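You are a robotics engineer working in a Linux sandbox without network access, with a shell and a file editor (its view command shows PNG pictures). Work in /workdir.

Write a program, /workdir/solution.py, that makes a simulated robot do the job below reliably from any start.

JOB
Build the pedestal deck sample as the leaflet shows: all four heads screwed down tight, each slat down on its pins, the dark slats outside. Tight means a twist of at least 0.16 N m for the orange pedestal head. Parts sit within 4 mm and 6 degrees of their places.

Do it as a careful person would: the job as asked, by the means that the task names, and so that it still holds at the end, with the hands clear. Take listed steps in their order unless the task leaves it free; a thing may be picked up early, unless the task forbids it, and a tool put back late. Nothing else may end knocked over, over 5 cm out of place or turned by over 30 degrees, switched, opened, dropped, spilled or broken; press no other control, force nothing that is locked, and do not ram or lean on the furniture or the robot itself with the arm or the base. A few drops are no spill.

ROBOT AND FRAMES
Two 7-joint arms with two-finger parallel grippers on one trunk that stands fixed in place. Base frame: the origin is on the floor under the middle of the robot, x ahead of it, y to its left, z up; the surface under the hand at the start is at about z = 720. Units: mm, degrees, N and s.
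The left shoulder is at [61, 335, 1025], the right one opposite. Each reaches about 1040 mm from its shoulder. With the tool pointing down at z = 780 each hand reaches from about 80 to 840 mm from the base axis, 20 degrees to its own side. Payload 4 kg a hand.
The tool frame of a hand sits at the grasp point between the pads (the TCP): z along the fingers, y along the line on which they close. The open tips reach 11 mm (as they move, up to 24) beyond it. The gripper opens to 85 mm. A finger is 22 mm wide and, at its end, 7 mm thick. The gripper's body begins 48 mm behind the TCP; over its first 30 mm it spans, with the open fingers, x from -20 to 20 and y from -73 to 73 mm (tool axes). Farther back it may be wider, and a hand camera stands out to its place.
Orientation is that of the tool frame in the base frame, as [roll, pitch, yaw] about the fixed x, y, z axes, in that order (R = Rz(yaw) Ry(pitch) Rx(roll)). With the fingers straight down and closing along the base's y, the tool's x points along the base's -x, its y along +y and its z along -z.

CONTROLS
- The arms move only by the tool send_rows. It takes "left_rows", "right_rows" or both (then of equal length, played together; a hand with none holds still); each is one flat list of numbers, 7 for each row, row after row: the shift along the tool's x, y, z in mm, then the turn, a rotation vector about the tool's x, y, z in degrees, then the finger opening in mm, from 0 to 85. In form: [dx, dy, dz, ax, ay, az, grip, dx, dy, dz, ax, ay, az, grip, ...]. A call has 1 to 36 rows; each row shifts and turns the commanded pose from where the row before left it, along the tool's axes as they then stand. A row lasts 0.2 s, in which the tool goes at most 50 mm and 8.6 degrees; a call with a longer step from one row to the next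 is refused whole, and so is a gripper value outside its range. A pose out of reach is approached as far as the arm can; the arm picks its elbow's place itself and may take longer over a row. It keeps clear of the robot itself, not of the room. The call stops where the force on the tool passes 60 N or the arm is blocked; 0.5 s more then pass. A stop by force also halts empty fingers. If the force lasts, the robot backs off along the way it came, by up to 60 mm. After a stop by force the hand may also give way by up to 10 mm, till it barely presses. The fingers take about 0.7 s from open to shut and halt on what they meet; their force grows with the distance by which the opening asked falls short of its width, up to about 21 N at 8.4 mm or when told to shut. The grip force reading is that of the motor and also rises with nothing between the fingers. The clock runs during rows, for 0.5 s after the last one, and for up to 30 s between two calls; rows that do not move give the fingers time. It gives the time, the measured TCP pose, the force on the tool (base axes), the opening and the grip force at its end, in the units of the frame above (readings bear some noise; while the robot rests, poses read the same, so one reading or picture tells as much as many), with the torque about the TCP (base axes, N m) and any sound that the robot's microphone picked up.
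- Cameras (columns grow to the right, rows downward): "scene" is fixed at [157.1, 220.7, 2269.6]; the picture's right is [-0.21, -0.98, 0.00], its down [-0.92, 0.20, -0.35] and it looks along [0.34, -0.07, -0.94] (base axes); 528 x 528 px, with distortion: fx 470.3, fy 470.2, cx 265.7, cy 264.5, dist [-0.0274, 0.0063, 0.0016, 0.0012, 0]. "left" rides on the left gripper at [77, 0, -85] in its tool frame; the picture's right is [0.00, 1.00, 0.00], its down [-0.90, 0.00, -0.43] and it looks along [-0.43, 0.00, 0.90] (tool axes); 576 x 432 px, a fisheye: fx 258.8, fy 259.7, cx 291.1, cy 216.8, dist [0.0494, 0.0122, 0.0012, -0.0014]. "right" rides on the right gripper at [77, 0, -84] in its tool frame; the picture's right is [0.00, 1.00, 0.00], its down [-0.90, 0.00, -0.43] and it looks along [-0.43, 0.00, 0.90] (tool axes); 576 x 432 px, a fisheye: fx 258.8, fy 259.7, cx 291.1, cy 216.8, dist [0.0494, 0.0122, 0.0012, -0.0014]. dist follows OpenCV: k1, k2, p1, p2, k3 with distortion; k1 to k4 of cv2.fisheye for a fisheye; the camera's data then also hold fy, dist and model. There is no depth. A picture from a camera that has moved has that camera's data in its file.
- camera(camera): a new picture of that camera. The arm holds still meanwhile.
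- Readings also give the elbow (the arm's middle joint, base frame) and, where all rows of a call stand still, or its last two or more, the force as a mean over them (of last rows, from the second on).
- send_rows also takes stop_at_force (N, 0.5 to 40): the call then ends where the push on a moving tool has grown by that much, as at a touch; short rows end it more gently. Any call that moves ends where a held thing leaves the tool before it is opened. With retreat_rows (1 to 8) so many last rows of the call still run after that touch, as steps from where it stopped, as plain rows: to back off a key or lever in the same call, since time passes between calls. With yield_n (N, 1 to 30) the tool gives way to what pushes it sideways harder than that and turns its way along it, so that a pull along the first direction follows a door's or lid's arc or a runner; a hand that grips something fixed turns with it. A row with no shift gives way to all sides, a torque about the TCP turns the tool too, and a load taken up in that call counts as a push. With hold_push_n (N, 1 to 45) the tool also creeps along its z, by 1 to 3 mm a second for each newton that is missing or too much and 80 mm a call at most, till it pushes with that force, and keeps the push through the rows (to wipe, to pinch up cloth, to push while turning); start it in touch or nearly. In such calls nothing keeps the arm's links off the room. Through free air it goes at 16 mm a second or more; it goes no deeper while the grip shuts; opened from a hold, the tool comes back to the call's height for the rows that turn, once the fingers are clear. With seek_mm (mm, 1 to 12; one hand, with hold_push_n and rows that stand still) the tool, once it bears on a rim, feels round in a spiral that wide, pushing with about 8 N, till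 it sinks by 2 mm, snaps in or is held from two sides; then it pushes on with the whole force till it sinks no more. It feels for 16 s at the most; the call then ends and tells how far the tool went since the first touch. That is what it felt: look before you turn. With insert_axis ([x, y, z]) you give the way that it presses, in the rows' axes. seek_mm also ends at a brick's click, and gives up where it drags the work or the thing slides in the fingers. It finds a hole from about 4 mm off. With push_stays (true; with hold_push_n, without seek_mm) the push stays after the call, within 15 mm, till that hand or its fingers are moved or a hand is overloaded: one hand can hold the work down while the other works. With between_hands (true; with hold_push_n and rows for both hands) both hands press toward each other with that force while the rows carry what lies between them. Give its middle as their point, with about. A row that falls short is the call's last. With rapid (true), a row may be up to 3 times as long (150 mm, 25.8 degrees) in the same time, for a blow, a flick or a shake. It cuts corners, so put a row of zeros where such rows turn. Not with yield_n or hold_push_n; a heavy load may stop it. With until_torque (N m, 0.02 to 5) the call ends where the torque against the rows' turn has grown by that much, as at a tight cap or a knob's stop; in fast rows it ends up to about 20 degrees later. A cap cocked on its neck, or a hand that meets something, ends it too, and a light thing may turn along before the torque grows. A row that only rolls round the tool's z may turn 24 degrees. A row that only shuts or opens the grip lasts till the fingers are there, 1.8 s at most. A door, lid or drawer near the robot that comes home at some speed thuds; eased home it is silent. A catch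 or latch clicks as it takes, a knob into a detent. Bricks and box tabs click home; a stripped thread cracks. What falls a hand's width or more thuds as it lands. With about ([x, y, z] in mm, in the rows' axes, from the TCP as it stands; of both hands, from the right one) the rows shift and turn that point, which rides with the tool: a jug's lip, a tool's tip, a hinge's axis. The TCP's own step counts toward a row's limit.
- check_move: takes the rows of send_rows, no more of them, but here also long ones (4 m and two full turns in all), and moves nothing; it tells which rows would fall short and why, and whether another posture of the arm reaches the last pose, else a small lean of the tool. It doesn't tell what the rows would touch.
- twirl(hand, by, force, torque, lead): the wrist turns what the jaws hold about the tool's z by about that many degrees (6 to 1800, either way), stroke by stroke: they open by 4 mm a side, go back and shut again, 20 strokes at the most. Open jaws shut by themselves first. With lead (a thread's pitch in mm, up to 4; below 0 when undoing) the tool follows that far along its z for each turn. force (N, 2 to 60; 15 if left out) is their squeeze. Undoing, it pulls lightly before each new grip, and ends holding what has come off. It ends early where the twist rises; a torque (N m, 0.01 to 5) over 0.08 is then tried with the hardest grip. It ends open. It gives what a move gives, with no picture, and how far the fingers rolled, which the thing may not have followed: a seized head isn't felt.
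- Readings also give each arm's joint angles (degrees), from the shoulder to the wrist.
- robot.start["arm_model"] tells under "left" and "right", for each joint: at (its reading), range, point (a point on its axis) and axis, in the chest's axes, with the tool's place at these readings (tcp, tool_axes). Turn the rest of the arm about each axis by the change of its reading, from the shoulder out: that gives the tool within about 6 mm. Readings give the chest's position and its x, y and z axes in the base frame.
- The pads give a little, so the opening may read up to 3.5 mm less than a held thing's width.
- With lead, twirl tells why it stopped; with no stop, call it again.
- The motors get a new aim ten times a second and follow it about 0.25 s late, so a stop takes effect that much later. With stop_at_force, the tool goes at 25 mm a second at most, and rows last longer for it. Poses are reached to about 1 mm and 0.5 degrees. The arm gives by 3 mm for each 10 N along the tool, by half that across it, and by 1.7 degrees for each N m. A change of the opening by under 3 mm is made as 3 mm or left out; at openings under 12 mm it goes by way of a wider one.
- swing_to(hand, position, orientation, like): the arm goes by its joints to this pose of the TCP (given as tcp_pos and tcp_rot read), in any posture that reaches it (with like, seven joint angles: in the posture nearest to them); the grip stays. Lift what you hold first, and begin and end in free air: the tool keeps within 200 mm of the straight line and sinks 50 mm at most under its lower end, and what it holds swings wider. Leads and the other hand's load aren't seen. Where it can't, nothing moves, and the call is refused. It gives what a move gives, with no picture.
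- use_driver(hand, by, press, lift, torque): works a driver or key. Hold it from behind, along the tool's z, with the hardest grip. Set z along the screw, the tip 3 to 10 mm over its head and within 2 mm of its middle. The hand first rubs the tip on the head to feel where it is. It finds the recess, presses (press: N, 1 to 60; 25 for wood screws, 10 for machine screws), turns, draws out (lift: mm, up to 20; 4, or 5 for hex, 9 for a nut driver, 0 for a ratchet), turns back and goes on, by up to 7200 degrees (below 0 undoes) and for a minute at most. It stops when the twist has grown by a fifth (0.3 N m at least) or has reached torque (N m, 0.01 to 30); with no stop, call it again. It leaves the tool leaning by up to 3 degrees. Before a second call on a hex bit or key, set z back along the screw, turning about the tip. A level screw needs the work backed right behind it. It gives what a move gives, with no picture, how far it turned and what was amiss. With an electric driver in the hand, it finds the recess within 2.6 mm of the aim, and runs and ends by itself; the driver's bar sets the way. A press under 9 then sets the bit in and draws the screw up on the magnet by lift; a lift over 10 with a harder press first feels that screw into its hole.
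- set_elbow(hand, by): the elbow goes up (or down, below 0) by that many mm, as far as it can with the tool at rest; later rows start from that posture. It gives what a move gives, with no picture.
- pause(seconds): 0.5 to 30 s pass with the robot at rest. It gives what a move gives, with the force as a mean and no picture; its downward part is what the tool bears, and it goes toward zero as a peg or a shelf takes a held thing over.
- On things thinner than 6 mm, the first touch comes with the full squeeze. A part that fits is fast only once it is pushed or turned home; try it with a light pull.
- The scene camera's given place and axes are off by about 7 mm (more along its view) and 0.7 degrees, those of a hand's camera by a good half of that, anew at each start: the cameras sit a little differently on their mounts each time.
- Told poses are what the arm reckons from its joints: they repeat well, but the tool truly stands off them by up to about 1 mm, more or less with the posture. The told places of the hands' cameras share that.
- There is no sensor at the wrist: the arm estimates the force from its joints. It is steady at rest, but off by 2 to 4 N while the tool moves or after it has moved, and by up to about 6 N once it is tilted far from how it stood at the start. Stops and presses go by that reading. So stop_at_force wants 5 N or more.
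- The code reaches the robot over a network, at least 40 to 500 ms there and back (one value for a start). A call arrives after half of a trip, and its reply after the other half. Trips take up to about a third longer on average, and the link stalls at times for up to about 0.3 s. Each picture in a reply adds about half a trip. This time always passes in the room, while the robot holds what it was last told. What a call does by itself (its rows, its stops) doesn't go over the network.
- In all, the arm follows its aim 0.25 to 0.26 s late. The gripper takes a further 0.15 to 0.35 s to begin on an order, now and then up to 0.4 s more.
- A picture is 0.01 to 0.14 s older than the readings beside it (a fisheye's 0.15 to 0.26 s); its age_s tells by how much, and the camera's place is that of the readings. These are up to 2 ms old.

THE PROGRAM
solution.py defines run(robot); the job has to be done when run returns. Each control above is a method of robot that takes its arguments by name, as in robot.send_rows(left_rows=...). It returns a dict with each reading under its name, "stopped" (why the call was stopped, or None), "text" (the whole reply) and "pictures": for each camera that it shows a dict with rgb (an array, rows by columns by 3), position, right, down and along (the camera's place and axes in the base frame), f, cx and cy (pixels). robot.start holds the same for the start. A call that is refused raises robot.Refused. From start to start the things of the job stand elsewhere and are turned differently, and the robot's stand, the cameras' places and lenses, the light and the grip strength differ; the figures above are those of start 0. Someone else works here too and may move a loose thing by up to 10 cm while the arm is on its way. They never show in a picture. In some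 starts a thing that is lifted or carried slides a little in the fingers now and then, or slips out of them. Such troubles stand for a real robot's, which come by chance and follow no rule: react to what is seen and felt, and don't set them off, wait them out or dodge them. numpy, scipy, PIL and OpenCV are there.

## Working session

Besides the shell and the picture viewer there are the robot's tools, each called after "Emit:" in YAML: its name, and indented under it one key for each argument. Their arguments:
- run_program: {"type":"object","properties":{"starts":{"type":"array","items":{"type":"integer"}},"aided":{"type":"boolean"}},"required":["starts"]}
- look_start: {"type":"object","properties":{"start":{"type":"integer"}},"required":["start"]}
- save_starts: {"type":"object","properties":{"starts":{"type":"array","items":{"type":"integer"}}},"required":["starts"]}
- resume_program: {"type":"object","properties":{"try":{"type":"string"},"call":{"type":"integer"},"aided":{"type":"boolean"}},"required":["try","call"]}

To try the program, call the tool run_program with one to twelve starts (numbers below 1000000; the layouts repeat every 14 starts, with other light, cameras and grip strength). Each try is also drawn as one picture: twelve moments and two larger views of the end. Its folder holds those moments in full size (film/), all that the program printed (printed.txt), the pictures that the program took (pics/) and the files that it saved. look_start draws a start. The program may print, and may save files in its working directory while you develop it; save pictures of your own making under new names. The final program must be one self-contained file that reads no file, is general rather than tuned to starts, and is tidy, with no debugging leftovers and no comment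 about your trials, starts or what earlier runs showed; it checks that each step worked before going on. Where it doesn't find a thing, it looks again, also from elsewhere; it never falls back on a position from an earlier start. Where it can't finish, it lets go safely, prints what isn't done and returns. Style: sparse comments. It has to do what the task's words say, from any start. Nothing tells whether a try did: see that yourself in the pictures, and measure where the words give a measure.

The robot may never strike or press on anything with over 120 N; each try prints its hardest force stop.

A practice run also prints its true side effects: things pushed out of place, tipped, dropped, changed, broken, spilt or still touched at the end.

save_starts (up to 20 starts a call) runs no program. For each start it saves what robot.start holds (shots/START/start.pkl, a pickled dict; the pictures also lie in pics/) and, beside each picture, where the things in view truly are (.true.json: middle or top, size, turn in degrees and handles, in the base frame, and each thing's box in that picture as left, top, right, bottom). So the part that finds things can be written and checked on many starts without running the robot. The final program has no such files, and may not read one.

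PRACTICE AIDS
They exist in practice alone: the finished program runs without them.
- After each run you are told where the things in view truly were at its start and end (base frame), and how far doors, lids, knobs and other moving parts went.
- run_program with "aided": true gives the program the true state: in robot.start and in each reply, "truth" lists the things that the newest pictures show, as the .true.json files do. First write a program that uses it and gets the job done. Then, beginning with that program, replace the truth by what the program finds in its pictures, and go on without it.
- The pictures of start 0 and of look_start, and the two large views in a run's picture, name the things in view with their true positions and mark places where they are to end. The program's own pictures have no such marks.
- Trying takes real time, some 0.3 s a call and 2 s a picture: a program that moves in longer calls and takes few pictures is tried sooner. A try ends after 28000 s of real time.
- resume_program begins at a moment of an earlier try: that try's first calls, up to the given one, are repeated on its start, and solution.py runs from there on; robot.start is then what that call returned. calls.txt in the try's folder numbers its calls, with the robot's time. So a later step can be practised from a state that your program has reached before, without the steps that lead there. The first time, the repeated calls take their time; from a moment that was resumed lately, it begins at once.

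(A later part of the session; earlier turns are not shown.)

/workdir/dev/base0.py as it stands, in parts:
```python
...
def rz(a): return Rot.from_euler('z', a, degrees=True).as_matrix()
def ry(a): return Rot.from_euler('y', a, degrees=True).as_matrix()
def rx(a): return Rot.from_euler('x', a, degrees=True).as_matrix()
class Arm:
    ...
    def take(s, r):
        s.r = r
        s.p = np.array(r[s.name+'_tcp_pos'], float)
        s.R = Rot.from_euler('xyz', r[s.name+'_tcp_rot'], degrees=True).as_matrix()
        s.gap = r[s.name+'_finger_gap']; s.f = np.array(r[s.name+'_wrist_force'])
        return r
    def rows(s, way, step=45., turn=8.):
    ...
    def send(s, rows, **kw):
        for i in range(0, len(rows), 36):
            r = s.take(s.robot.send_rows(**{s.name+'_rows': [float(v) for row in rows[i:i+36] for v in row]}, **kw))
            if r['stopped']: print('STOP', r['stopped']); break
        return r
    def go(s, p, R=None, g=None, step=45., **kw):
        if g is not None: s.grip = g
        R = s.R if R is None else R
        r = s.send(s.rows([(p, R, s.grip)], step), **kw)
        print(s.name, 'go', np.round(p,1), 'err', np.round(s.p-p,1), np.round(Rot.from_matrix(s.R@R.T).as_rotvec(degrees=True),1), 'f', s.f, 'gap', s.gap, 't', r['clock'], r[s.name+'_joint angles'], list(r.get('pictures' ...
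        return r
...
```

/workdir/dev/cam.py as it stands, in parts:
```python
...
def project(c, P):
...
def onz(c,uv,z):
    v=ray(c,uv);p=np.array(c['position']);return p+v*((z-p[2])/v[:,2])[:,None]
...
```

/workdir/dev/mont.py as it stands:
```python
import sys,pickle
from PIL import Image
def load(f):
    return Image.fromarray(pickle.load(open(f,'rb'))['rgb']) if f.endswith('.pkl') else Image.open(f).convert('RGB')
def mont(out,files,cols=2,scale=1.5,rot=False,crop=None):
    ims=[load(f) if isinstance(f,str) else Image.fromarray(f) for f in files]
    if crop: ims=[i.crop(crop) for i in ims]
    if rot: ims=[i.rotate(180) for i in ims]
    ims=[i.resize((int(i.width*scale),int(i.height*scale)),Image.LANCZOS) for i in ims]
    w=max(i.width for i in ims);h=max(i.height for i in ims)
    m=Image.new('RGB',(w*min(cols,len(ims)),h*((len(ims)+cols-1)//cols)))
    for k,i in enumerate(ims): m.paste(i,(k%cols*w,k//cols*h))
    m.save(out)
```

View /workdir/pics/a.png

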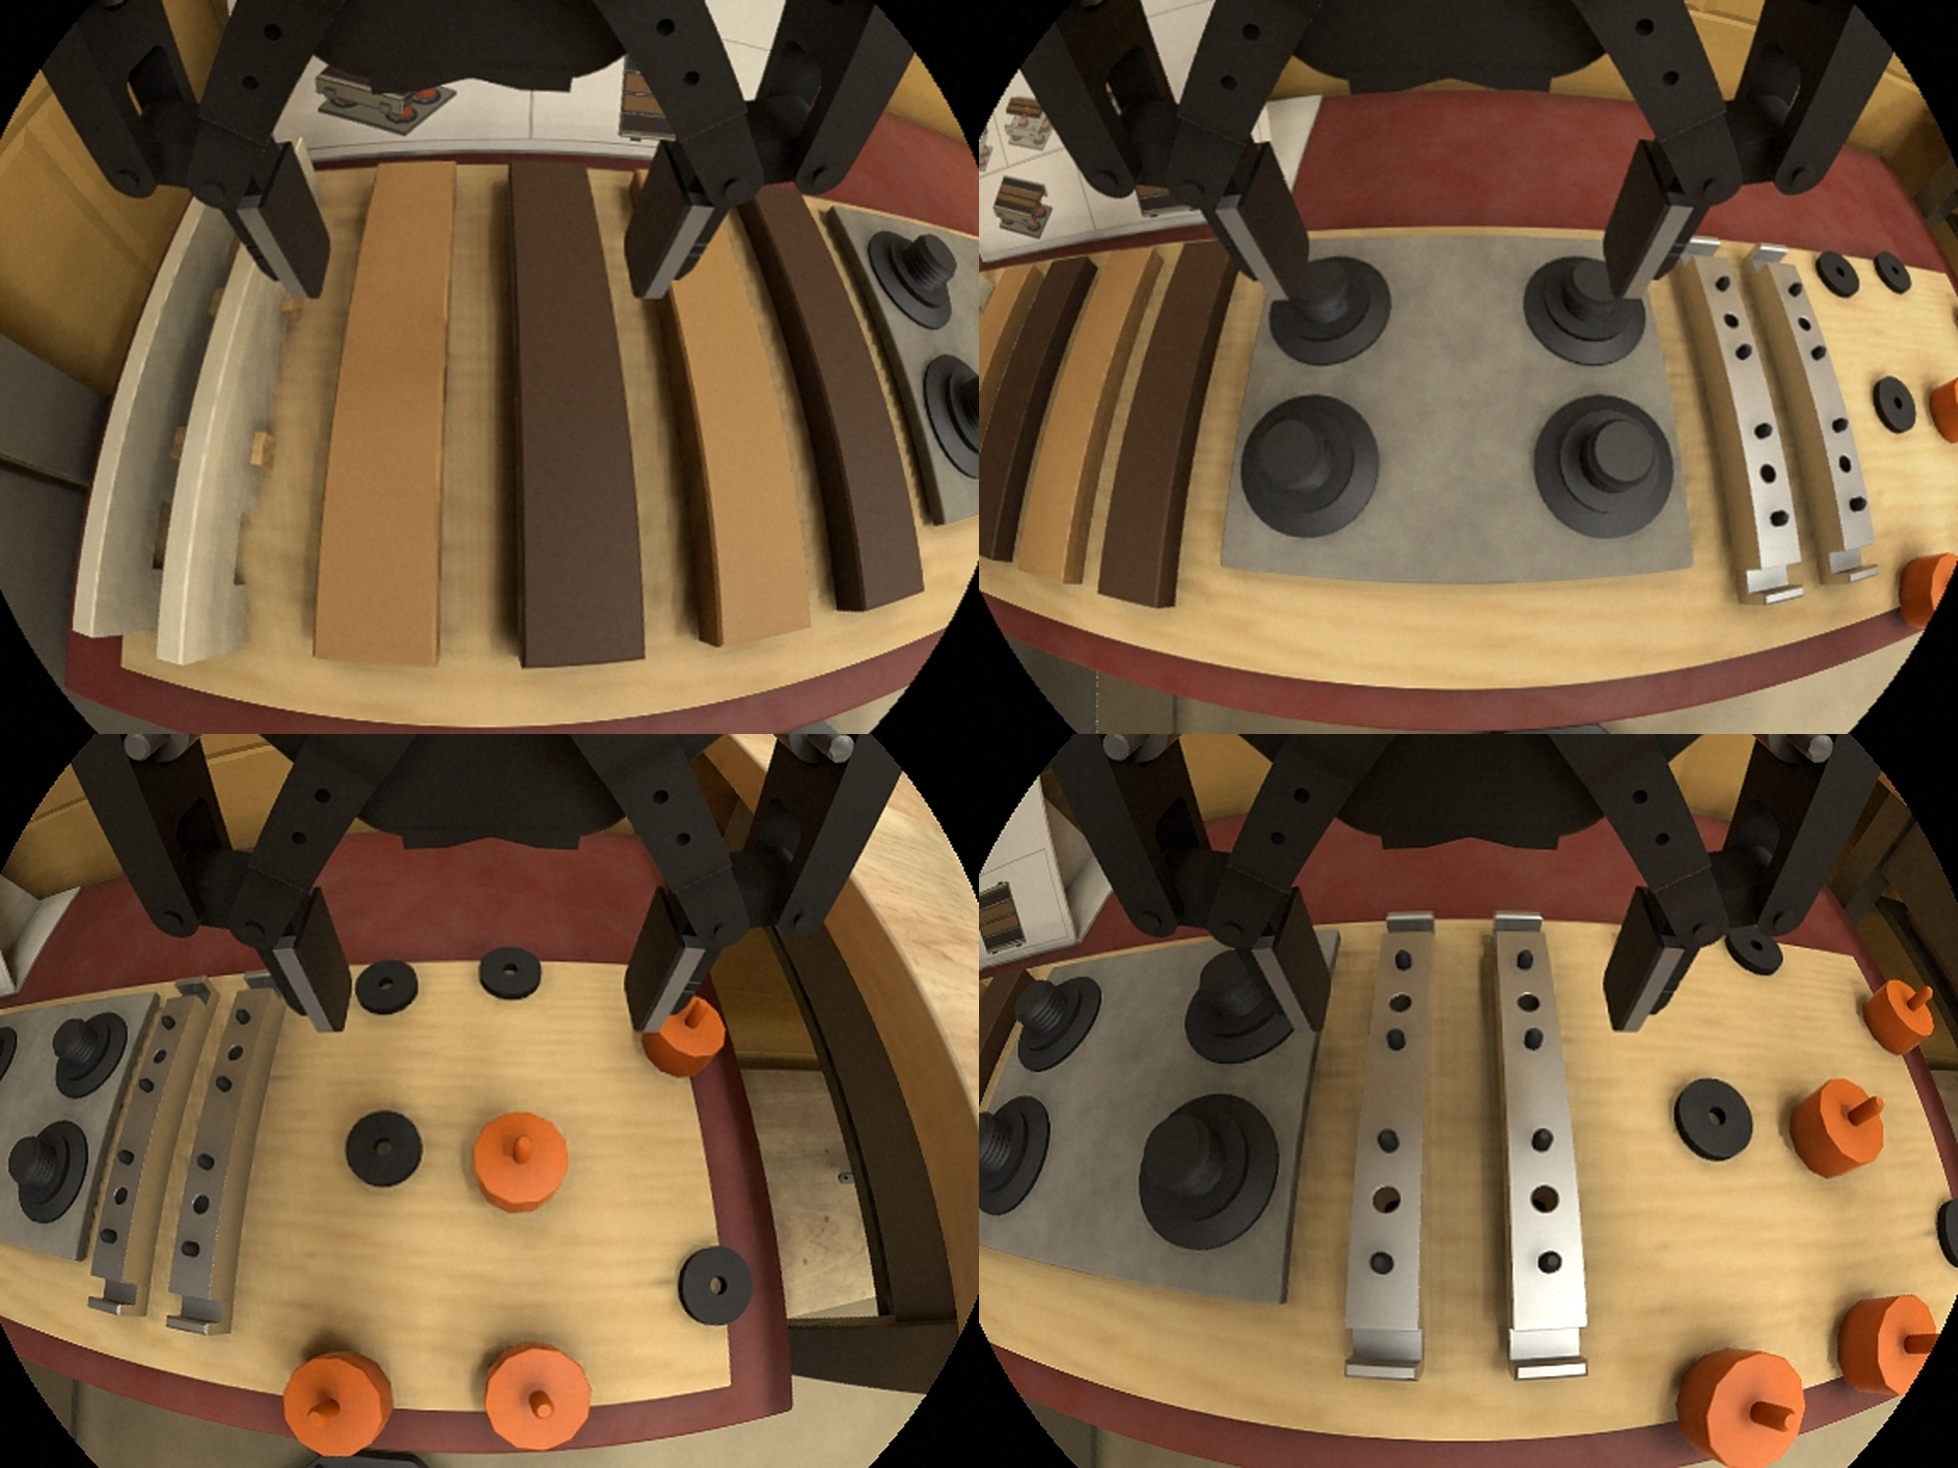

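```bash
cd /workdir && cat > dev/ortho.py <<'EOF'
import numpy as np, cv2
from cam import *
def ortho(c, x0,x1,y0,y1,z,res=1.0):
    X,Y=np.meshgrid(np.arange(x1,x0,-res),np.arange(y1,y0,-res),indexing='ij')
    uv=project(c,np.stack([X,Y,np.full_like(X,z)],-1).astype(float)).astype(np.float32)
    return cv2.remap(np.ascontiguousarray(c['rgb']),uv[...,0],uv[...,1],cv2.INTER_CUBIC)
EOF
python3 -c "
import sys,pickle; sys.path.insert(0,'dev')
from ortho import *
from mont import *
c=pickle.load(open('runs/003_start2/plate.pkl','rb'))
f=lambda x,y,ox=979,oy=0:(575.5-(x-ox)/1.7,431.5-(y-oy)/1.7)
print(onz(c,[f(1310,466),f(1604,466),f(1330,311),f(1584,310)],745))
print(onz(c,[f(1222,567),f(1692,567)],741))
print(onz(c,[f(1460,688),f(1460,227)],731))
c=pickle.load(open('runs/003_start2/joists.pkl','rb'))
print(onz(c,[f(1386,1199,979,734),f(1400,1002,979,734)],759))
print(onz(c,[f(1382,1263,979,734),f(1388,1140,979,734),f(1396,1039,979,734),f(1403,960,979,734)],764))
ims=[]
for s in range(14):
    st=pickle.load(open(f'shots/{s}/start.pkl','rb'))
    a=ortho(st['pictures']['left'],450,1000,-60,850,740,2.); b=ortho(st['pictures']['right'],450,1000,-550,-60,740,2.)
    im=np.hstack([a,b]).copy()
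    cv2.putText(im,str(s),(5,20),0,.7,(255,255,255),2)
    for x in (600,700,800): cv2.line(im,(0,(1000-x)//2),(700,(1000-x)//2),(0,255,0),1)
    for y in (100,-400): cv2.line(im,((850-y)//2,0),((850-y)//2,300),(0,255,0),1)
    ims.append(im)
mont('pics/a.png',ims,cols=3,scale=.9)
"
```

```text
[[632.54999552 269.66837869 745.        ]
 [632.66016099 102.55692045 745.        ]
 [735.16045866 270.22375487 745.        ]
 [735.75743764 102.58393879 745.        ]]
[[570.61765413 320.39485339 741.        ]
 [571.07179393  52.37921281 741.        ]]
[[512.05766555 184.35653783 731.        ]
 [820.02569971 184.48251171 731.        ]]
[[621.64993064  -5.50170986 759.        ]
 [720.64324131  -5.2992159  759.        ]]
[[595.33131053  -5.9962492  764.        ]
 [645.46667641  -5.76619136 764.        ]
 [695.05571293  -5.87875707 764.        ]
 [744.87985863  -5.59850198 764.        ]]
```

View /workdir/pics/a.png

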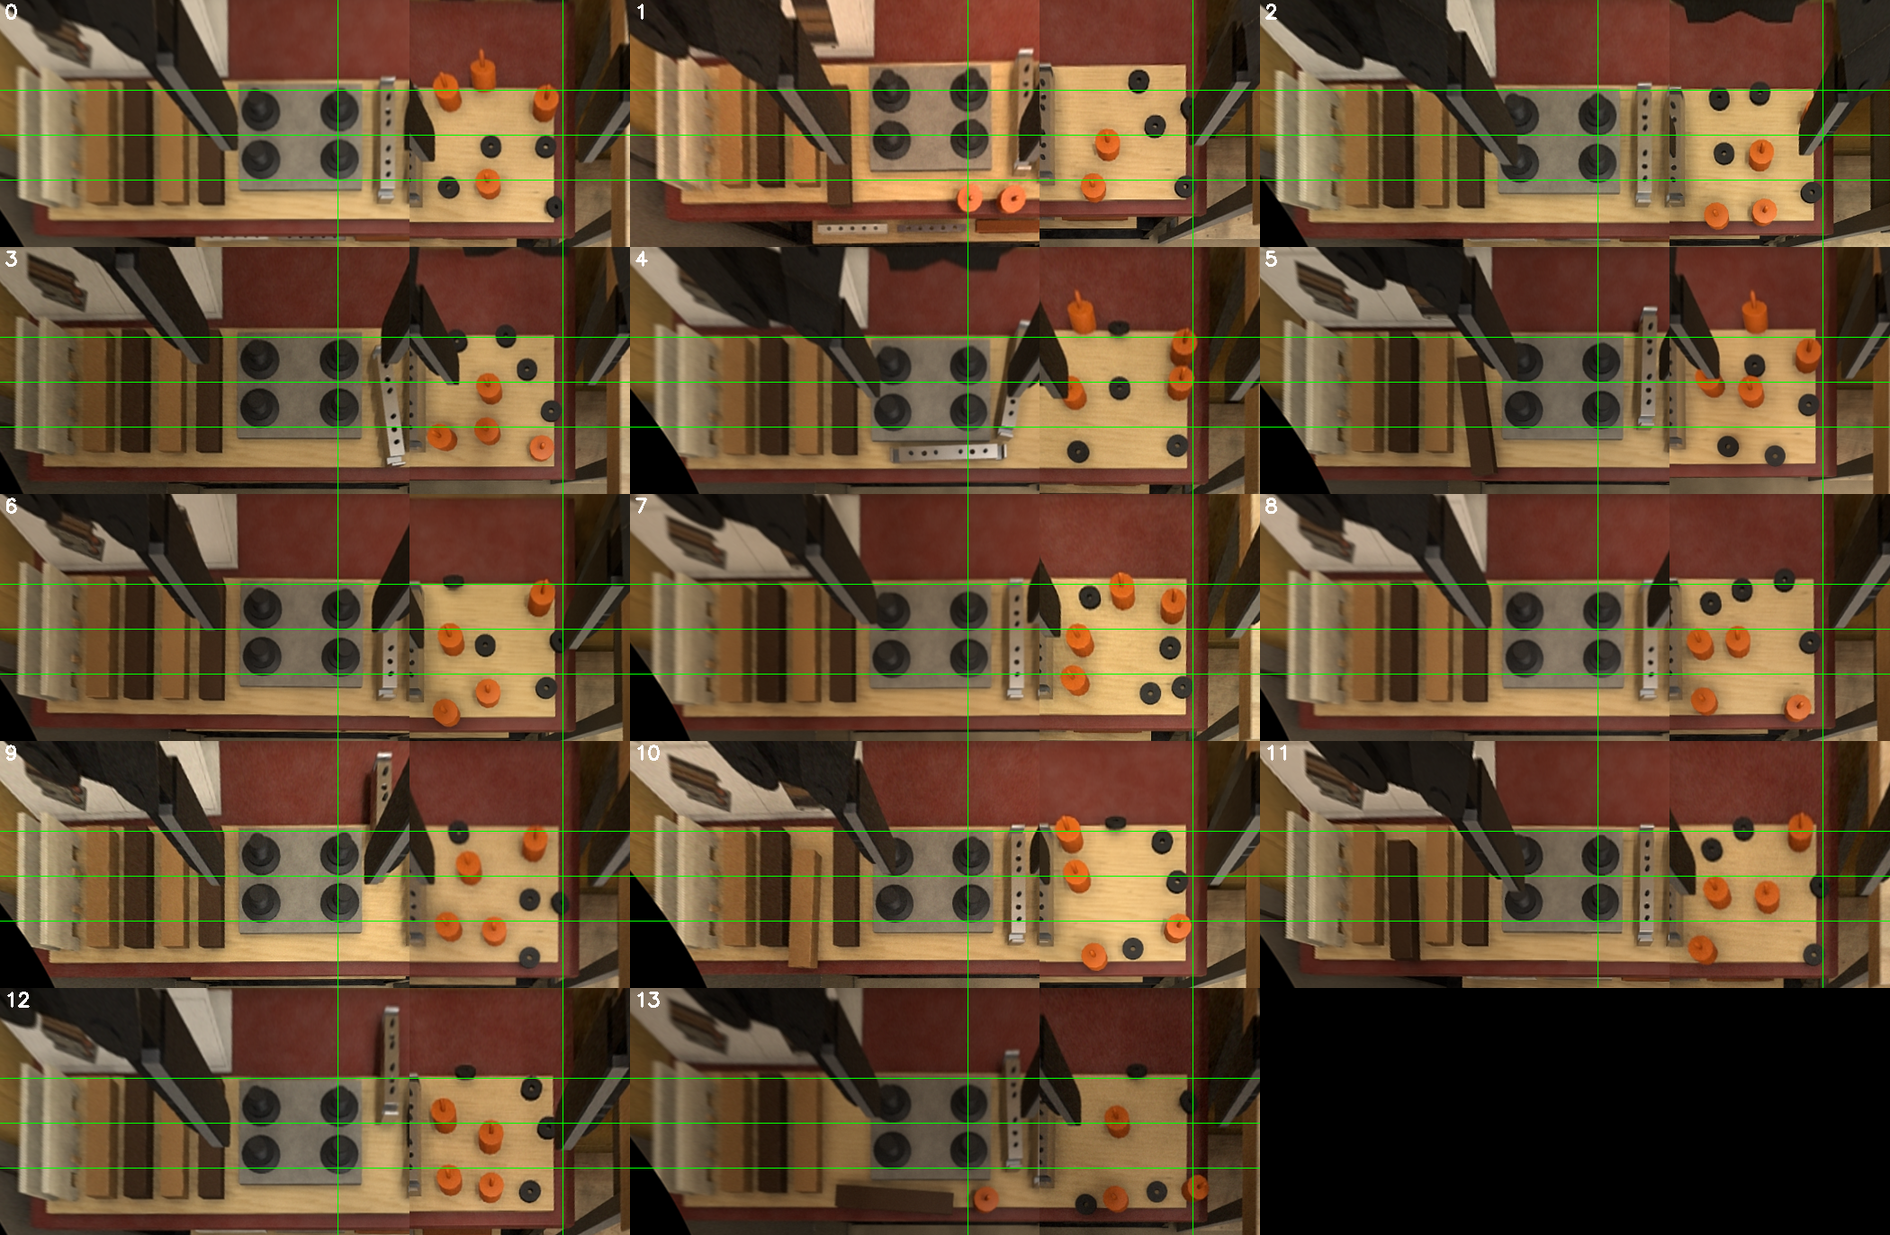

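```bash
cd /workdir && cat >> dev/base0.py <<'EOF'
D0=np.diag([1.,-1.,-1.])
def ori(psi, tilt=0., roll=0.): return rz(psi)@D0@ry(tilt)@rx(roll)
def spin(A,p,psis):
    r=A.send(A.rows([(A.p+(np.array(p)-A.p)*(i+1)/len(psis),ori(a),A.grip) for i,a in enumerate(psis)]))
    print('spin',A.p,r[A.name+'_tcp_rot'],r[A.name+'_joint angles'],r[A.name+'_elbow'])
def grip(A,g,n=1):
    A.grip=g; r=A.send([[0]*6+[g]]*n); print('grip',g,A.gap,r[A.name+'_gripper_force'],r['clock'],A.f)
EOF
cat dev/base0.py > solution.py; cat >> solution.py <<'EOF'
import time
def run(robot):
    L, R = Arm(robot,'left'), Arm(robot,'right')
    t0=time.time()
    def shot(A,t):
        A.take(robot.pause(seconds=.5)); A.shot(t)
    L.go([690,188,880], ori(180)); shot(L,'c0')
    spin(L,[690,188,880],[-135,-90]); shot(L,'c1')
    spin(L,[690,188,880],[-45,0]); shot(L,'c2')
    spin(L,[690,188,880],[45,90]); shot(L,'c3')
    L.go([690,300,850], ori(90,-30)); shot(L,'c4')
    L.go([690,188,1000], ori(0)); shot(L,'c5')
    L.go([640,103,820], ori(-90)); shot(L,'c6')
    L.go([640,180,800], ori(-90,-40)); shot(L,'c7')
    L.go([600,188,850], ori(0))
    for g in (85,70,54,48,30,12,0):
        L.go([600,188,775], ori(0)); grip(L,g); 
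        r=L.go([600,188,745], ori(0), step=1., stop_at_force=6); 
        L.take(robot.pause(seconds=.5)); print('TOUCH',g,L.gap,L.p,L.f)
        if g==85: print(r['text'])
    L.go([600,188,900], ori(0))
    for g in (85,70,54,48,30,12,0):
        grip(L,g); shot(L,'g%d'%g)
    L.go([670,700,860], ori(0), 85); shot(L,'r0')
    L.go([670,660,830], ori(-90,-20)); shot(L,'r1')
    L.go([673,458,850], ori(0), 66); shot(L,'s0')
    L.go([673,458,764], ori(0),step=20); shot(L,'s1'); grip(L,0); shot(L,'s2')
    L.go([673,458,850], ori(0),step=20); shot(L,'s3'); print(L.r['text'])
    L.go([600,188,900], ori(-90)); shot(L,'s4')
    L.go([550,100,1050], ori(0))
    L.go([550,50,1050], rx(-90)@ori(0))
    R.go([550,-150,1050], ori(90))
    R.go([550,-60,1050], rx(80)@ori(90)); shot(R,'under')
    print(time.time()-t0)
EOF
```

```text
(no output)
```

Emit:
run_program:
  starts: [2]
  aided: true

```text
start 2: the program ran to its end; ended at 139 s after 102 calls; force stops 0; side effects: deck slat2 is still touched; picture: runs/004_start2/film.png
truly, at the start (base frame, mm): black joist pad middle [667.0, -177.0, 735.0], turned -139.0 degrees; black joist pad middle [576.0, -379.0, 735.0], turned -5.0 degrees; black joist pad middle [795.0, -166.0, 735.0], turned 42.0 degrees; black joist pad middle [807.0, -260.0, 735.0], turned -48.0 degrees; aluminum joist middle [673.0, -2.0, 750.0], turned -90.0 degrees; ivory rim board middle [668.0, 688.0, 754.0], turned 0.0 degrees; aluminum joist middle [673.0, -70.0, 750.0], turned -90.0 degrees; ivory rim board middle [668.0, 733.0, 754.0], turned 0.0 degrees; walnut deck slat middle [673.0, 378.0, 741.0], turned 0.0 degrees; sand deck slat middle [673.0, 458.0, 741.0], turned 0.0 degrees; sand deck slat middle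 [673.0, 618.0, 741.0], turned 0.0 degrees; walnut deck slat middle [673.0, 538.0, 741.0], turned 0.0 degrees; orange pedestal head middle [518.0, -162.0, 757.0], turned -8.0 degrees; orange pedestal head middle [526.0, -266.0, 757.0], turned -174.0 degrees; orange pedestal head middle [654.0, -260.0, 757.0], turned 78.0 degrees; orange pedestal head middle [745.0, -381.0, 757.0], turned 22.0 degrees
truly, at the end (base frame, mm): black joist pad middle [667.0, -177.0, 735.0], turned -139.0 degrees; black joist pad middle [576.0, -379.0, 735.0], turned -5.0 degrees; black joist pad middle [795.0, -166.0, 735.0], turned 42.0 degrees; black joist pad middle [807.0, -260.0, 735.0], turned -48.0 degrees; aluminum joist middle [673.0, -2.0, 750.0], turned -90.0 degrees; ivory rim board middle [668.0, 688.0, 754.0], turned 0.0 degrees; aluminum joist middle [673.0, -70.0, 750.0], turned -90.0 degrees; ivory rim board middle [668.0, 733.0, 754.0], turned 0.0 degrees; walnut deck slat middle [673.0, 378.0, 741.0], turned 0.0 degrees; sand deck slat middle [549.0, 26.0, 1051.0], turned 0.0 degrees; sand deck slat middle [673.0, 618.0, 741.0], turned 0.0 degrees; walnut deck slat middle [673.0, 538.0, 741.0], turned 0.0 degrees; orange pedestal head middle [518.0, -162.0, 757.0], turned -8.0 degrees; orange pedestal head middle [526.0, -266.0, 757.0], turned -174.0 degrees; orange pedestal head middle [654.0, -260.0, 757.0], turned 78.0 degrees; pedestal paver middle [688.0, 183.0, 754.0], turned -90.0 degrees
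]
grip 70 69.8 0.0 87.3 [-3.9  2.1 -2. ]
grip 54 53.8 0.1 89.8 [-3.9  2.1 -2. ]
grip 48 48.0 0.0 92.2 [-3.9  2.1 -2. ]
grip 30 30.0 0.1 94.6 [-3.9  2.2 -1.9]
grip 12 12.1 0.1 96.9 [-4.   2.2 -1.9]
grip 0 0.0 22.9 99.2 [-4.   2.1 -1.9]
left go [670 700 860] err [-1.4 -0.3 -2.6] [-0.2  0.2  0.1] f [-3.2  1.3  0.4] gap 85.0 t 103.6 [-28.8, 71.5, 20.1, 17.3, -19.1, 92.5, 34.5] []
left go [670 660 830] err [ 0.4 -0.7  0.3] [-0.3 -0.4 -0.2] f [-4.7  0.9 -0.9] gap 85.0 t 107.9 [-13.3, 59.0, 17.9, 54.9, 3.3, 59.5, 110.4] []
left go [673 458 850] err [-0.5  0.  -0.4] [0.3 0.1 0.1] f [-3.   1.9 -1.1] gap 66.3 t 112.0 [0.1, 54.4, 27.8, 60.4, -23.5, 70.3, 25.3] []
left go [673 458 764] err [0.4 0.3 0.5] [-0.2 -0.   0.1] f [-2.6  2.   1. ] gap 66.3 t 114.7 [-0.9, 60.4, 25.2, 63.9, -25.3, 60.8, 26.9] []
grip 0 48.0 29.4 117.7 [-2.3  2.3 -0.2]
left go [673 458 850] err [ 0.6 -0.6  0.4] [ 0.2  0.3 -0. ] f [-0.6  2.6 -1.6] gap 48.0 t 120.4 [0.1, 54.6, 27.8, 59.8, -23.5, 70.9, 25.1] []
clock: 121.5
left_tcp_pos: [673.6, 457.5, 850.0]
left_tcp_rot: [-179.8, 0.3, 0.0]
left_wrist_force: [-0.7, 2.6, -1.6]
left_mean force: [-0.67, 2.61, -1.56]
left_torque: [-0.23, -0.15, -0.03]
left_finger_gap: 48.0
left_gripper_force: 29.4
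left_joint angles: [0.0, 54.6, 27.8, 59.8, -23.5, 70.8, 25.1]
left_elbow: [405.1, 336.0, 1265.8]
right_tcp_pos: [503.2, -204.6, 989.5]
right_tcp_rot: [-180.0, 0.0, 180.0]
right_wrist_force: [-0.7, 0.6, -1.0]
right_mean force: [-0.74, 0.63, -0.98]
right_torque: [-0.19, -0.22, -0.04]
right_finger_gap: 85.0
right_gripper_force: 0.1
right_joint angles: [-14.8, 31.5, -49.3, 86.3, 24.4, 73.5, 142.7]
right_elbow: [267.1, -392.0, 1386.1]
chest position: [-0.1, 0.2, 1024.8]
chest axes: [[1.0, 0.0, 0.0], [0.0, 1.0, 0.0], [0.0, 0.0, 1.0]]
left go [600 188 900] err [-0.2  0.4  0.7] [ 0.1 -0.1  0.1] f [-2.9  1.9 -1.9] gap 48.0 t 124.5 [18.3, 40.4, 6.8, 75.0, -4.7, 64.7, 78.7] []
left go [ 550  100 1050] err [0.  0.5 0.4] [ 0.1 -0.  -0.3] f [-3.7  1.3 -3.4] gap 48.0 t 128.6 [39.1, 33.9, 28.3, 61.5, -15.3, 88.1, -14.2] []
left go [ 550   50 1050] err [-0.7 -0.1  0.5] [-0.1 -0.1 -0.1] f [ 0.7  2.6 -3.8] gap 48.0 t 131.6 [-3.1, 47.6, 0.8, 97.6, -87.4, 92.6, 55.4] []
right go [ 550 -150 1050] err [ 0.1 -0.1 -0.2] [ 0.   0.3 -0.1] f [-1.1  0.4 -1.1] gap 85.0 t 134.5 [6.4, 32.4, -25.9, 64.7, 13.5, 85.9, 60.2] []
right go [ 550  -60 1050] err [ 0.  -0.7  1. ] [ 0.1 -0.4  0.1] f [-0.1  0.3  0.8] gap 85.0 t 137.4 [-37.7, 60.3, -62.2, 94.7, -41.7, 48.1, 117.1] []
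283.24242877960205
```

```bash
cd /workdir; grep -E "TOUCH|spin|STOP|stopped" runs/004_start2/printed.txt; python3 -c "
import sys,pickle,glob; sys.path.insert(0,'dev')
from mont import *
for f in ('under','c6','s3'):
    c=pickle.load(open('runs/004_start2/%s.pkl'%f,'rb'))
    T=c['truth']; T=T['things'] if isinstance(T,dict) else T
    print(len(T),[t for t in T if 'paver' in t['name'] or t['centre'][2]>800], set(t['name'] for t in T))
mont('pics/a.png',['runs/004_start2/%s.pkl'%i for i in ('under','c7','r0','r1','s1','s4')],rot=True,scale=1.15,cols=3)"
```

```text
spin [689.1 189.5 878.7] [180.0, 0.0, -90.0] [12.2, 54.2, -0.8, 51.1, 0.7, 74.7, 77.2] [394.9, 262.9, 1271.0]
spin [690.6 187.4 880.3] [179.8, 0.0, 0.2] [18.8, 54.6, 16.7, 50.9, -14.2, 76.0, -5.7] [388.1, 223.9, 1267.0]
spin [689.8 187.9 879.6] [179.7, -0.2, 89.9] [25.8, 56.5, 35.4, 52.0, -29.3, 78.4, -88.1] [381.0, 182.1, 1254.1]
STOP stopped in row 23 (left hand): the force on the tool changed by as much as was asked; the commanded pose now lies on the row's line, as far along as the tool got
TOUCH 85 85.0 [600.4 187.9 757.3] [-2.8  2.3 -0.2]
stopped in row 23 (left hand): the force on the tool changed by as much as was asked; the commanded pose now lies on the row's line, as far along as the tool got
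STOP stopped in row 20 (left hand): the force on the tool changed by as much as was asked; the commanded pose now lies on the row's line, as far along as the tool got
TOUCH 70 70.6 [600.  188.6 759.7] [-2.2  4.1  0.2]
STOP stopped in row 17 (left hand): the force on the tool changed by as much as was asked; the commanded pose now lies on the row's line, as far along as the tool got
TOUCH 54 54.2 [599.5 188.  763.5] [-2.7  3.6  0.8]
STOP stopped in row 15 (left hand): the force on the tool changed by as much as was asked; the commanded pose now lies on the row's line, as far along as the tool got
TOUCH 48 48.4 [600.9 187.5 764.6] [-3.7  3.7  1.9]
STOP stopped in row 12 (left hand): the force on the tool changed by as much as was asked; the commanded pose now lies on the row's line, as far along as the tool got
TOUCH 30 30.4 [599.6 188.3 766.9] [-1.7  3.9 -0.2]
STOP stopped in row 12 (left hand): the force on the tool changed by as much as was asked; the commanded pose now lies on the row's line, as far along as the tool got
TOUCH 12 12.5 [599.9 187.9 767.9] [-3.5  1.4 -0.9]
STOP stopped in row 13 (left hand): the force on the tool changed by as much as was asked; the commanded pose now lies on the row's line, as far along as the tool got
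TOUCH 0 0.0 [600.  188.2 767.4] [-3.1  3.5 -0.7]
16 [{'name': 'sand deck slat', 'centre': [549.0, 26.0, 1051.0], 'size': [260.0, 48.0, 20.0], 'yaw': 0.0, 'tilt': 90, 'foot_top_z': [1026.0, 1075.0]}, {'name': 'pedestal paver', 'centre': [688.0, 183.0, 754.0], 'size': [270.0, 230.0, 46.0], 'yaw': -90.0, 'tilt': 0, 'foot_top_z': [731.0, 777.0]}] {'orange pedestal head', 'walnut deck slat', 'pedestal paver', 'ivory rim board', 'black joist pad', 'sand deck slat', 'aluminum joist'}
16 [] {'orange pedestal head', 'walnut deck slat', 'ivory rim board', 'black joist pad', 'sand deck slat', 'aluminum joist'}
16 [{'name': 'sand deck slat', 'centre': [673.0, 457.0, 827.0], 'size': [260.0, 48.0, 20.0], 'yaw': 0.0, 'tilt': 1, 'foot_top_z': [816.0, 838.0]}] {'orange pedestal head', 'walnut deck slat', 'ivory rim board', 'black joist pad', 'sand deck slat', 'aluminum joist'}
```

View /workdir/pics/a.png

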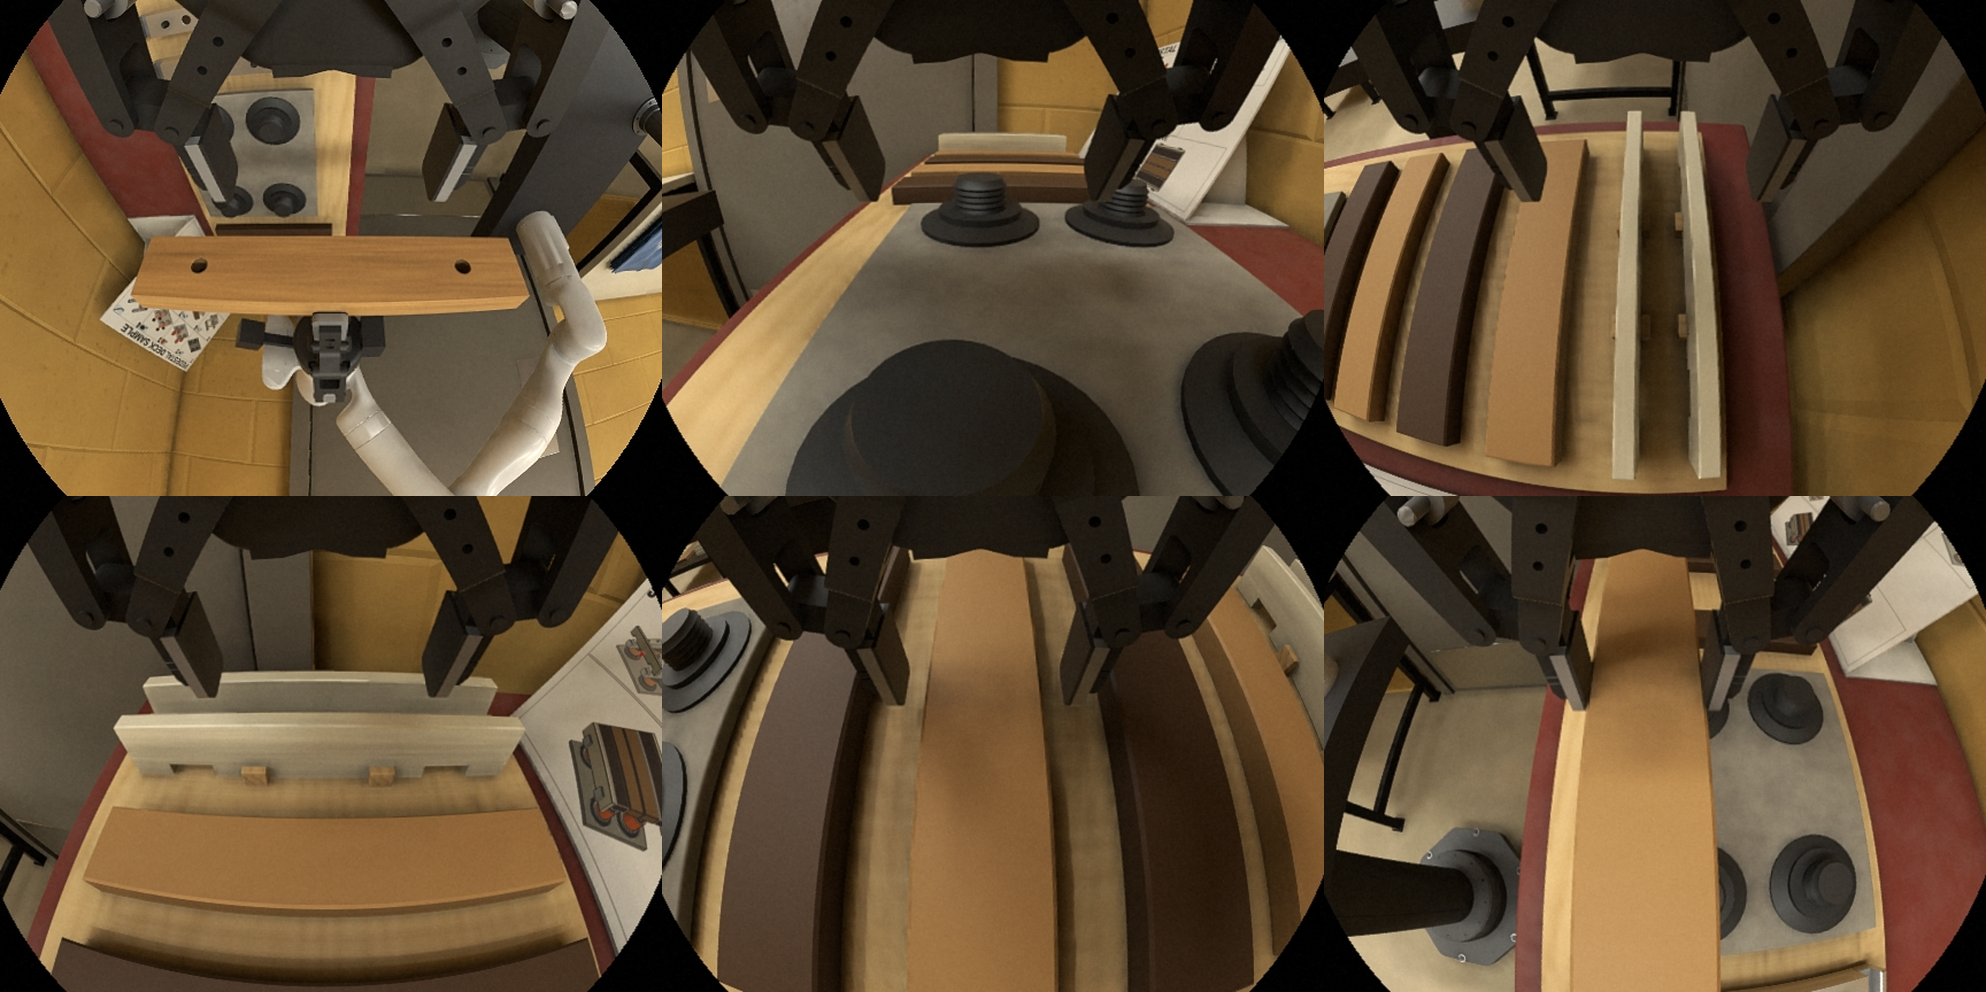

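```bash
cd /workdir && cat > dev/col.py <<'EOF'
import sys,pickle,json; sys.path.insert(0,'dev')
from cam import *
np.set_printoptions(precision=2,suppress=True,linewidth=220)
def feat(c,P):
    uv=project(c,np.array(P,float)).astype(int); ok=(uv[:,0]>1)&(uv[:,0]<574)&(uv[:,1]>1)&(uv[:,1]<430)
    if not ok.any(): return np.full(3,np.nan)
    im=cv2.blur(c['rgb'].astype(np.float32),(3,3))
    v=np.log(np.median(im[uv[ok,1],uv[ok,0]],0)+4); return np.array([v[0]-v[1],v[1]-v[2],v[1]])
def line(t,dz):
    a=np.radians(t['yaw']+(90 if 'alum' in t['name'] else 0)); return [np.array(t['centre'])+[s*np.cos(a),s*np.sin(a),dz] for s in (-95,-10,0,10)]
def row(c,T,dx):
    w=feat(c,[(535+dx,y,731) for y in range(-300,500,20)])
    o={'ply':w}
    o['red']=feat(c,[(490+dx,y,720) for y in range(-200,300,20)])-w
    o['pav']=feat(c,[(x+dx,183,744) for x in range(600,780,20)])-w
    for n,dz in (('sand',10),('walnut',10),('ivory',10),('alum',9)):
        o[n]=feat(c,sum([line(t,dz) for t in T if n in t['name']],[]))-w
    o['or']=feat(c,[t['centre'] for t in T if 'orange' in t['name']])-w
    o['blk']=feat(c,[(636+dx,98,760),(636+dx,268,760),(740+dx,98,760)])-w
    return ' '.join(k+str(v).replace(' ',',').replace(',,',',') for k,v in o.items())
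for s in range(14):
    st=pickle.load(open(f'shots/{s}/start.pkl','rb')); T=json.load(open(f'shots/{s}/pics/000_left.true.json'))['things']
    print(s,row(st['pictures']['left'],T,50*(s==1)))
T=json.load(open(f'shots/2/pics/000_left.true.json'))['things']
for f in 'c0 c1 c2 c3 c5 r0 s0'.split(): print(f,row(pickle.load(open(f'runs/004_start2/{f}.pkl','rb')),T,0))
EOF
python3 dev/col.py | sed 's/0\././g'
```

```text
0 ply[.2,.39,5.22] red[,.37,-.2,-.91] pav[-.1,-.23,-.34] sand[,.15,.17,-.54] walnut[,.14,.04,-1.29] ivory[-.08,-.14,-.33] alum[-.08,-.19,-.32] or[,.24,.34,-.55] blk[-.16,-.33,-1.1,]
1 ply[.37,.49,5.12] red[,.29,-.23,-.82] pav[-.19,-.26,-.18] sand[,.07,.09,-.41] walnut[,.1,-.09,-1.21] ivory[-.15,-.17,-.18] alum[-.07,-.18,-1.46] or[,.42,.5,-.56] blk[-.18,-.34,-1.14]
2 ply[.26,.43,5.05] red[,.34,-.24,-.86] pav[-.17,-.26,-.23] sand[,.08,.13,-.35] walnut[,.1,-.,,-1.15] ivory[-.15,-.17,-.15] alum[-.13,-.18,-.14] or[,.69,1.19,-1.02] blk[-.17,-.34,-1.1,]
3 ply[.22,.44,4.96] red[,.33,-.25,-.86] pav[-.11,-.26,-.34] sand[,.16,.17,-.59] walnut[,.14,.04,-1.29] ivory[-.06,-.15,-.45] alum[-.1,-.25,-.06] or[,.52,.46,-.53] blk[-.13,-.37,-1.25]
4 ply[.19,.34,5.,] red[,.38,-.17,-.81] pav[-.08,-.17,-.26] sand[,.18,.21,-.43] walnut[,.2,,.1,-1.23] ivory[-.06,-.09,.01] alum[-.07,-.2,-.13] or[,.74,1.12,-.98] blk[-.09,-.21,-1.11]
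5 ply[.21,.4,5.,] red[,.37,-.25,-.89] pav[-.12,-.26,-.33] sand[,.15,.16,-.5,] walnut[,.17,.04,-1.33] ivory[-.09,-.15,-.07] alum[-.06,-.22,-.21] or[,.58,.6,-.74] blk[-.11,-.3,-1.28]
6 ply[.24,.45,4.95] red[,.35,-.27,-.87] pav[-.13,-.27,-.24] sand[,.14,.13,-.47] walnut[,.15,.,,-1.23] ivory[-.09,-.18,-.32] alum[-.1,-.23,-.09] or[,.53,.57,-.54] blk[-.14,-.33,-1.2,]
7 ply[.24,.44,5.05] red[,.35,-.23,-.84] pav[-.1,-.25,-.36] sand[,.16,.17,-.57] walnut[,.19,.06,-1.37] ivory[-.08,-.15,-.27] alum[-.09,-.22,-.12] or[,.64,.79,-.86] blk[-.1,-.29,-1.22]
8 ply[.25,.42,5.06] red[,.35,-.26,-.86] pav[-.14,-.25,-.27] sand[,.13,.14,-.45] walnut[,.14,.01,-1.22] ivory[-.11,-.17,-.13] alum[-.11,-.23,-.08] or[,.5,,.45,-.53] blk[-.14,-.3,-1.17]
9 ply[.2,.4,5.24] red[,.33,-.23,-.87] pav[-.12,-.24,-.29] sand[,.14,.16,-.55] walnut[,.16,.02,-1.32] ivory[-.08,-.17,-.35] alum[-.06,-.17,-.38] or[,.48,.52,-.41] blk[-.18,-.28,-1.22]
10 ply[.24,.45,5.08] red[,.35,-.26,-.83] pav[-.13,-.29,-.24] sand[,.14,.13,-.49] walnut[,.16,.01,-1.26] ivory[-.1,-.18,-.01] alum[-.09,-.24,-.06] or[,.55,.29,-.67] blk[-.1,-.37,-1.23]
11 ply[.25,.42,5.,] red[,.35,-.25,-.88] pav[-.12,-.24,-.32] sand[,.13,.16,-.48] walnut[,.15,.04,-1.25] ivory[-.1,-.15,-.16] alum[-.09,-.2,-.19] or[,.74,1.14,-1.07] blk[-.14,-.3,-1.29]
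12 ply[.19,.39,5.08] red[,.35,-.26,-.96] pav[-.12,-.25,-.34] sand[,.14,.14,-.49] walnut[,.16,-.05,-1.32] ivory[-.09,-.16,-.28] alum[-.02,-.11,-.51] or[,.49,.32,-.61] blk[-.13,-.3,-1.19]
13 ply[.64,.54,3.98] red[-.06,-.34,-.17] pav[-.51,-.37,.48] sand[-.24,.08,.27] walnut[-.23,-.06,-.48] ivory[-.48,-.26,.62] alum[-.46,-.31,.58] or[,.24,.7,-.03] blk[-.5,-.39,-.51]
c0 ply[.18,.37,5.09] red[,.27,-.24,-1.55] pav[-.09,-.21,-.22] sand[,.17,.19,-.46] walnut[,.17,.06,-1.2,] ivory[nan,nan,nan] alum[-.11,-.26,.06] or[nan,nan,nan] blk[-.14,-.25,-.98]
c1 ply[.19,.43,5.22] red[,.33,-.27,-.86] pav[-.11,-.26,-.28] sand[,.13,.1,-1.06] walnut[,.12,-.05,-1.52] ivory[-.,,-.07,-1.83] alum[nan,nan,nan] or[nan,nan,nan] blk[-.15,-.32,-.99]
c2 ply[.41,.43,4.57] red[,.14,-.27,-.3,] pav[-.33,-.25,.3,] sand[-.05,.17,-.11] walnut[-.06,-.02,-.71] ivory[nan,nan,nan] alum[-.39,-.38,.86] or[.14,.05,.3,] blk[-.38,-.36,-.09]
c3 ply[.17,.37,5.04] red[,.38,-.19,-.7,] pav[-.09,-.2,-.1,] sand[nan,nan,nan] walnut[nan,nan,nan] ivory[nan,nan,nan] alum[-.13,-.29,.18] or[,.09,.18,-1.94] blk[-.13,-.27,-.7,]
c5 ply[.18,.42,5.15] red[,.34,-.27,-.81] pav[-.11,-.25,-.21] sand[,.15,.14,-.46] walnut[,.15,.01,-1.26] ivory[-.08,-.18,-.17] alum[-.18,-.4,,.4,] or[,.38,.01,-.35] blk[-.13,-.35,-.66]
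r0 ply[.24,.37,4.99] red[,.18,-.22,-.45] pav[nan,nan,nan] sand[,.03,.06,-.12] walnut[-.04,-.18,-.64] ivory[-.14,-.14,.11] alum[nan,nan,nan] or[nan,nan,nan] blk[nan,nan,nan]
s0 ply[.2,.4,5.12] red[,.27,-.22,-.79] pav[-.12,-.22,-.28] sand[,.11,.13,-.43] walnut[,.16,.01,-1.39] ivory[-.09,-.13,-.35] alum[nan,nan,nan] or[nan,nan,nan] blk[-.06,-.14,-1.78]
```

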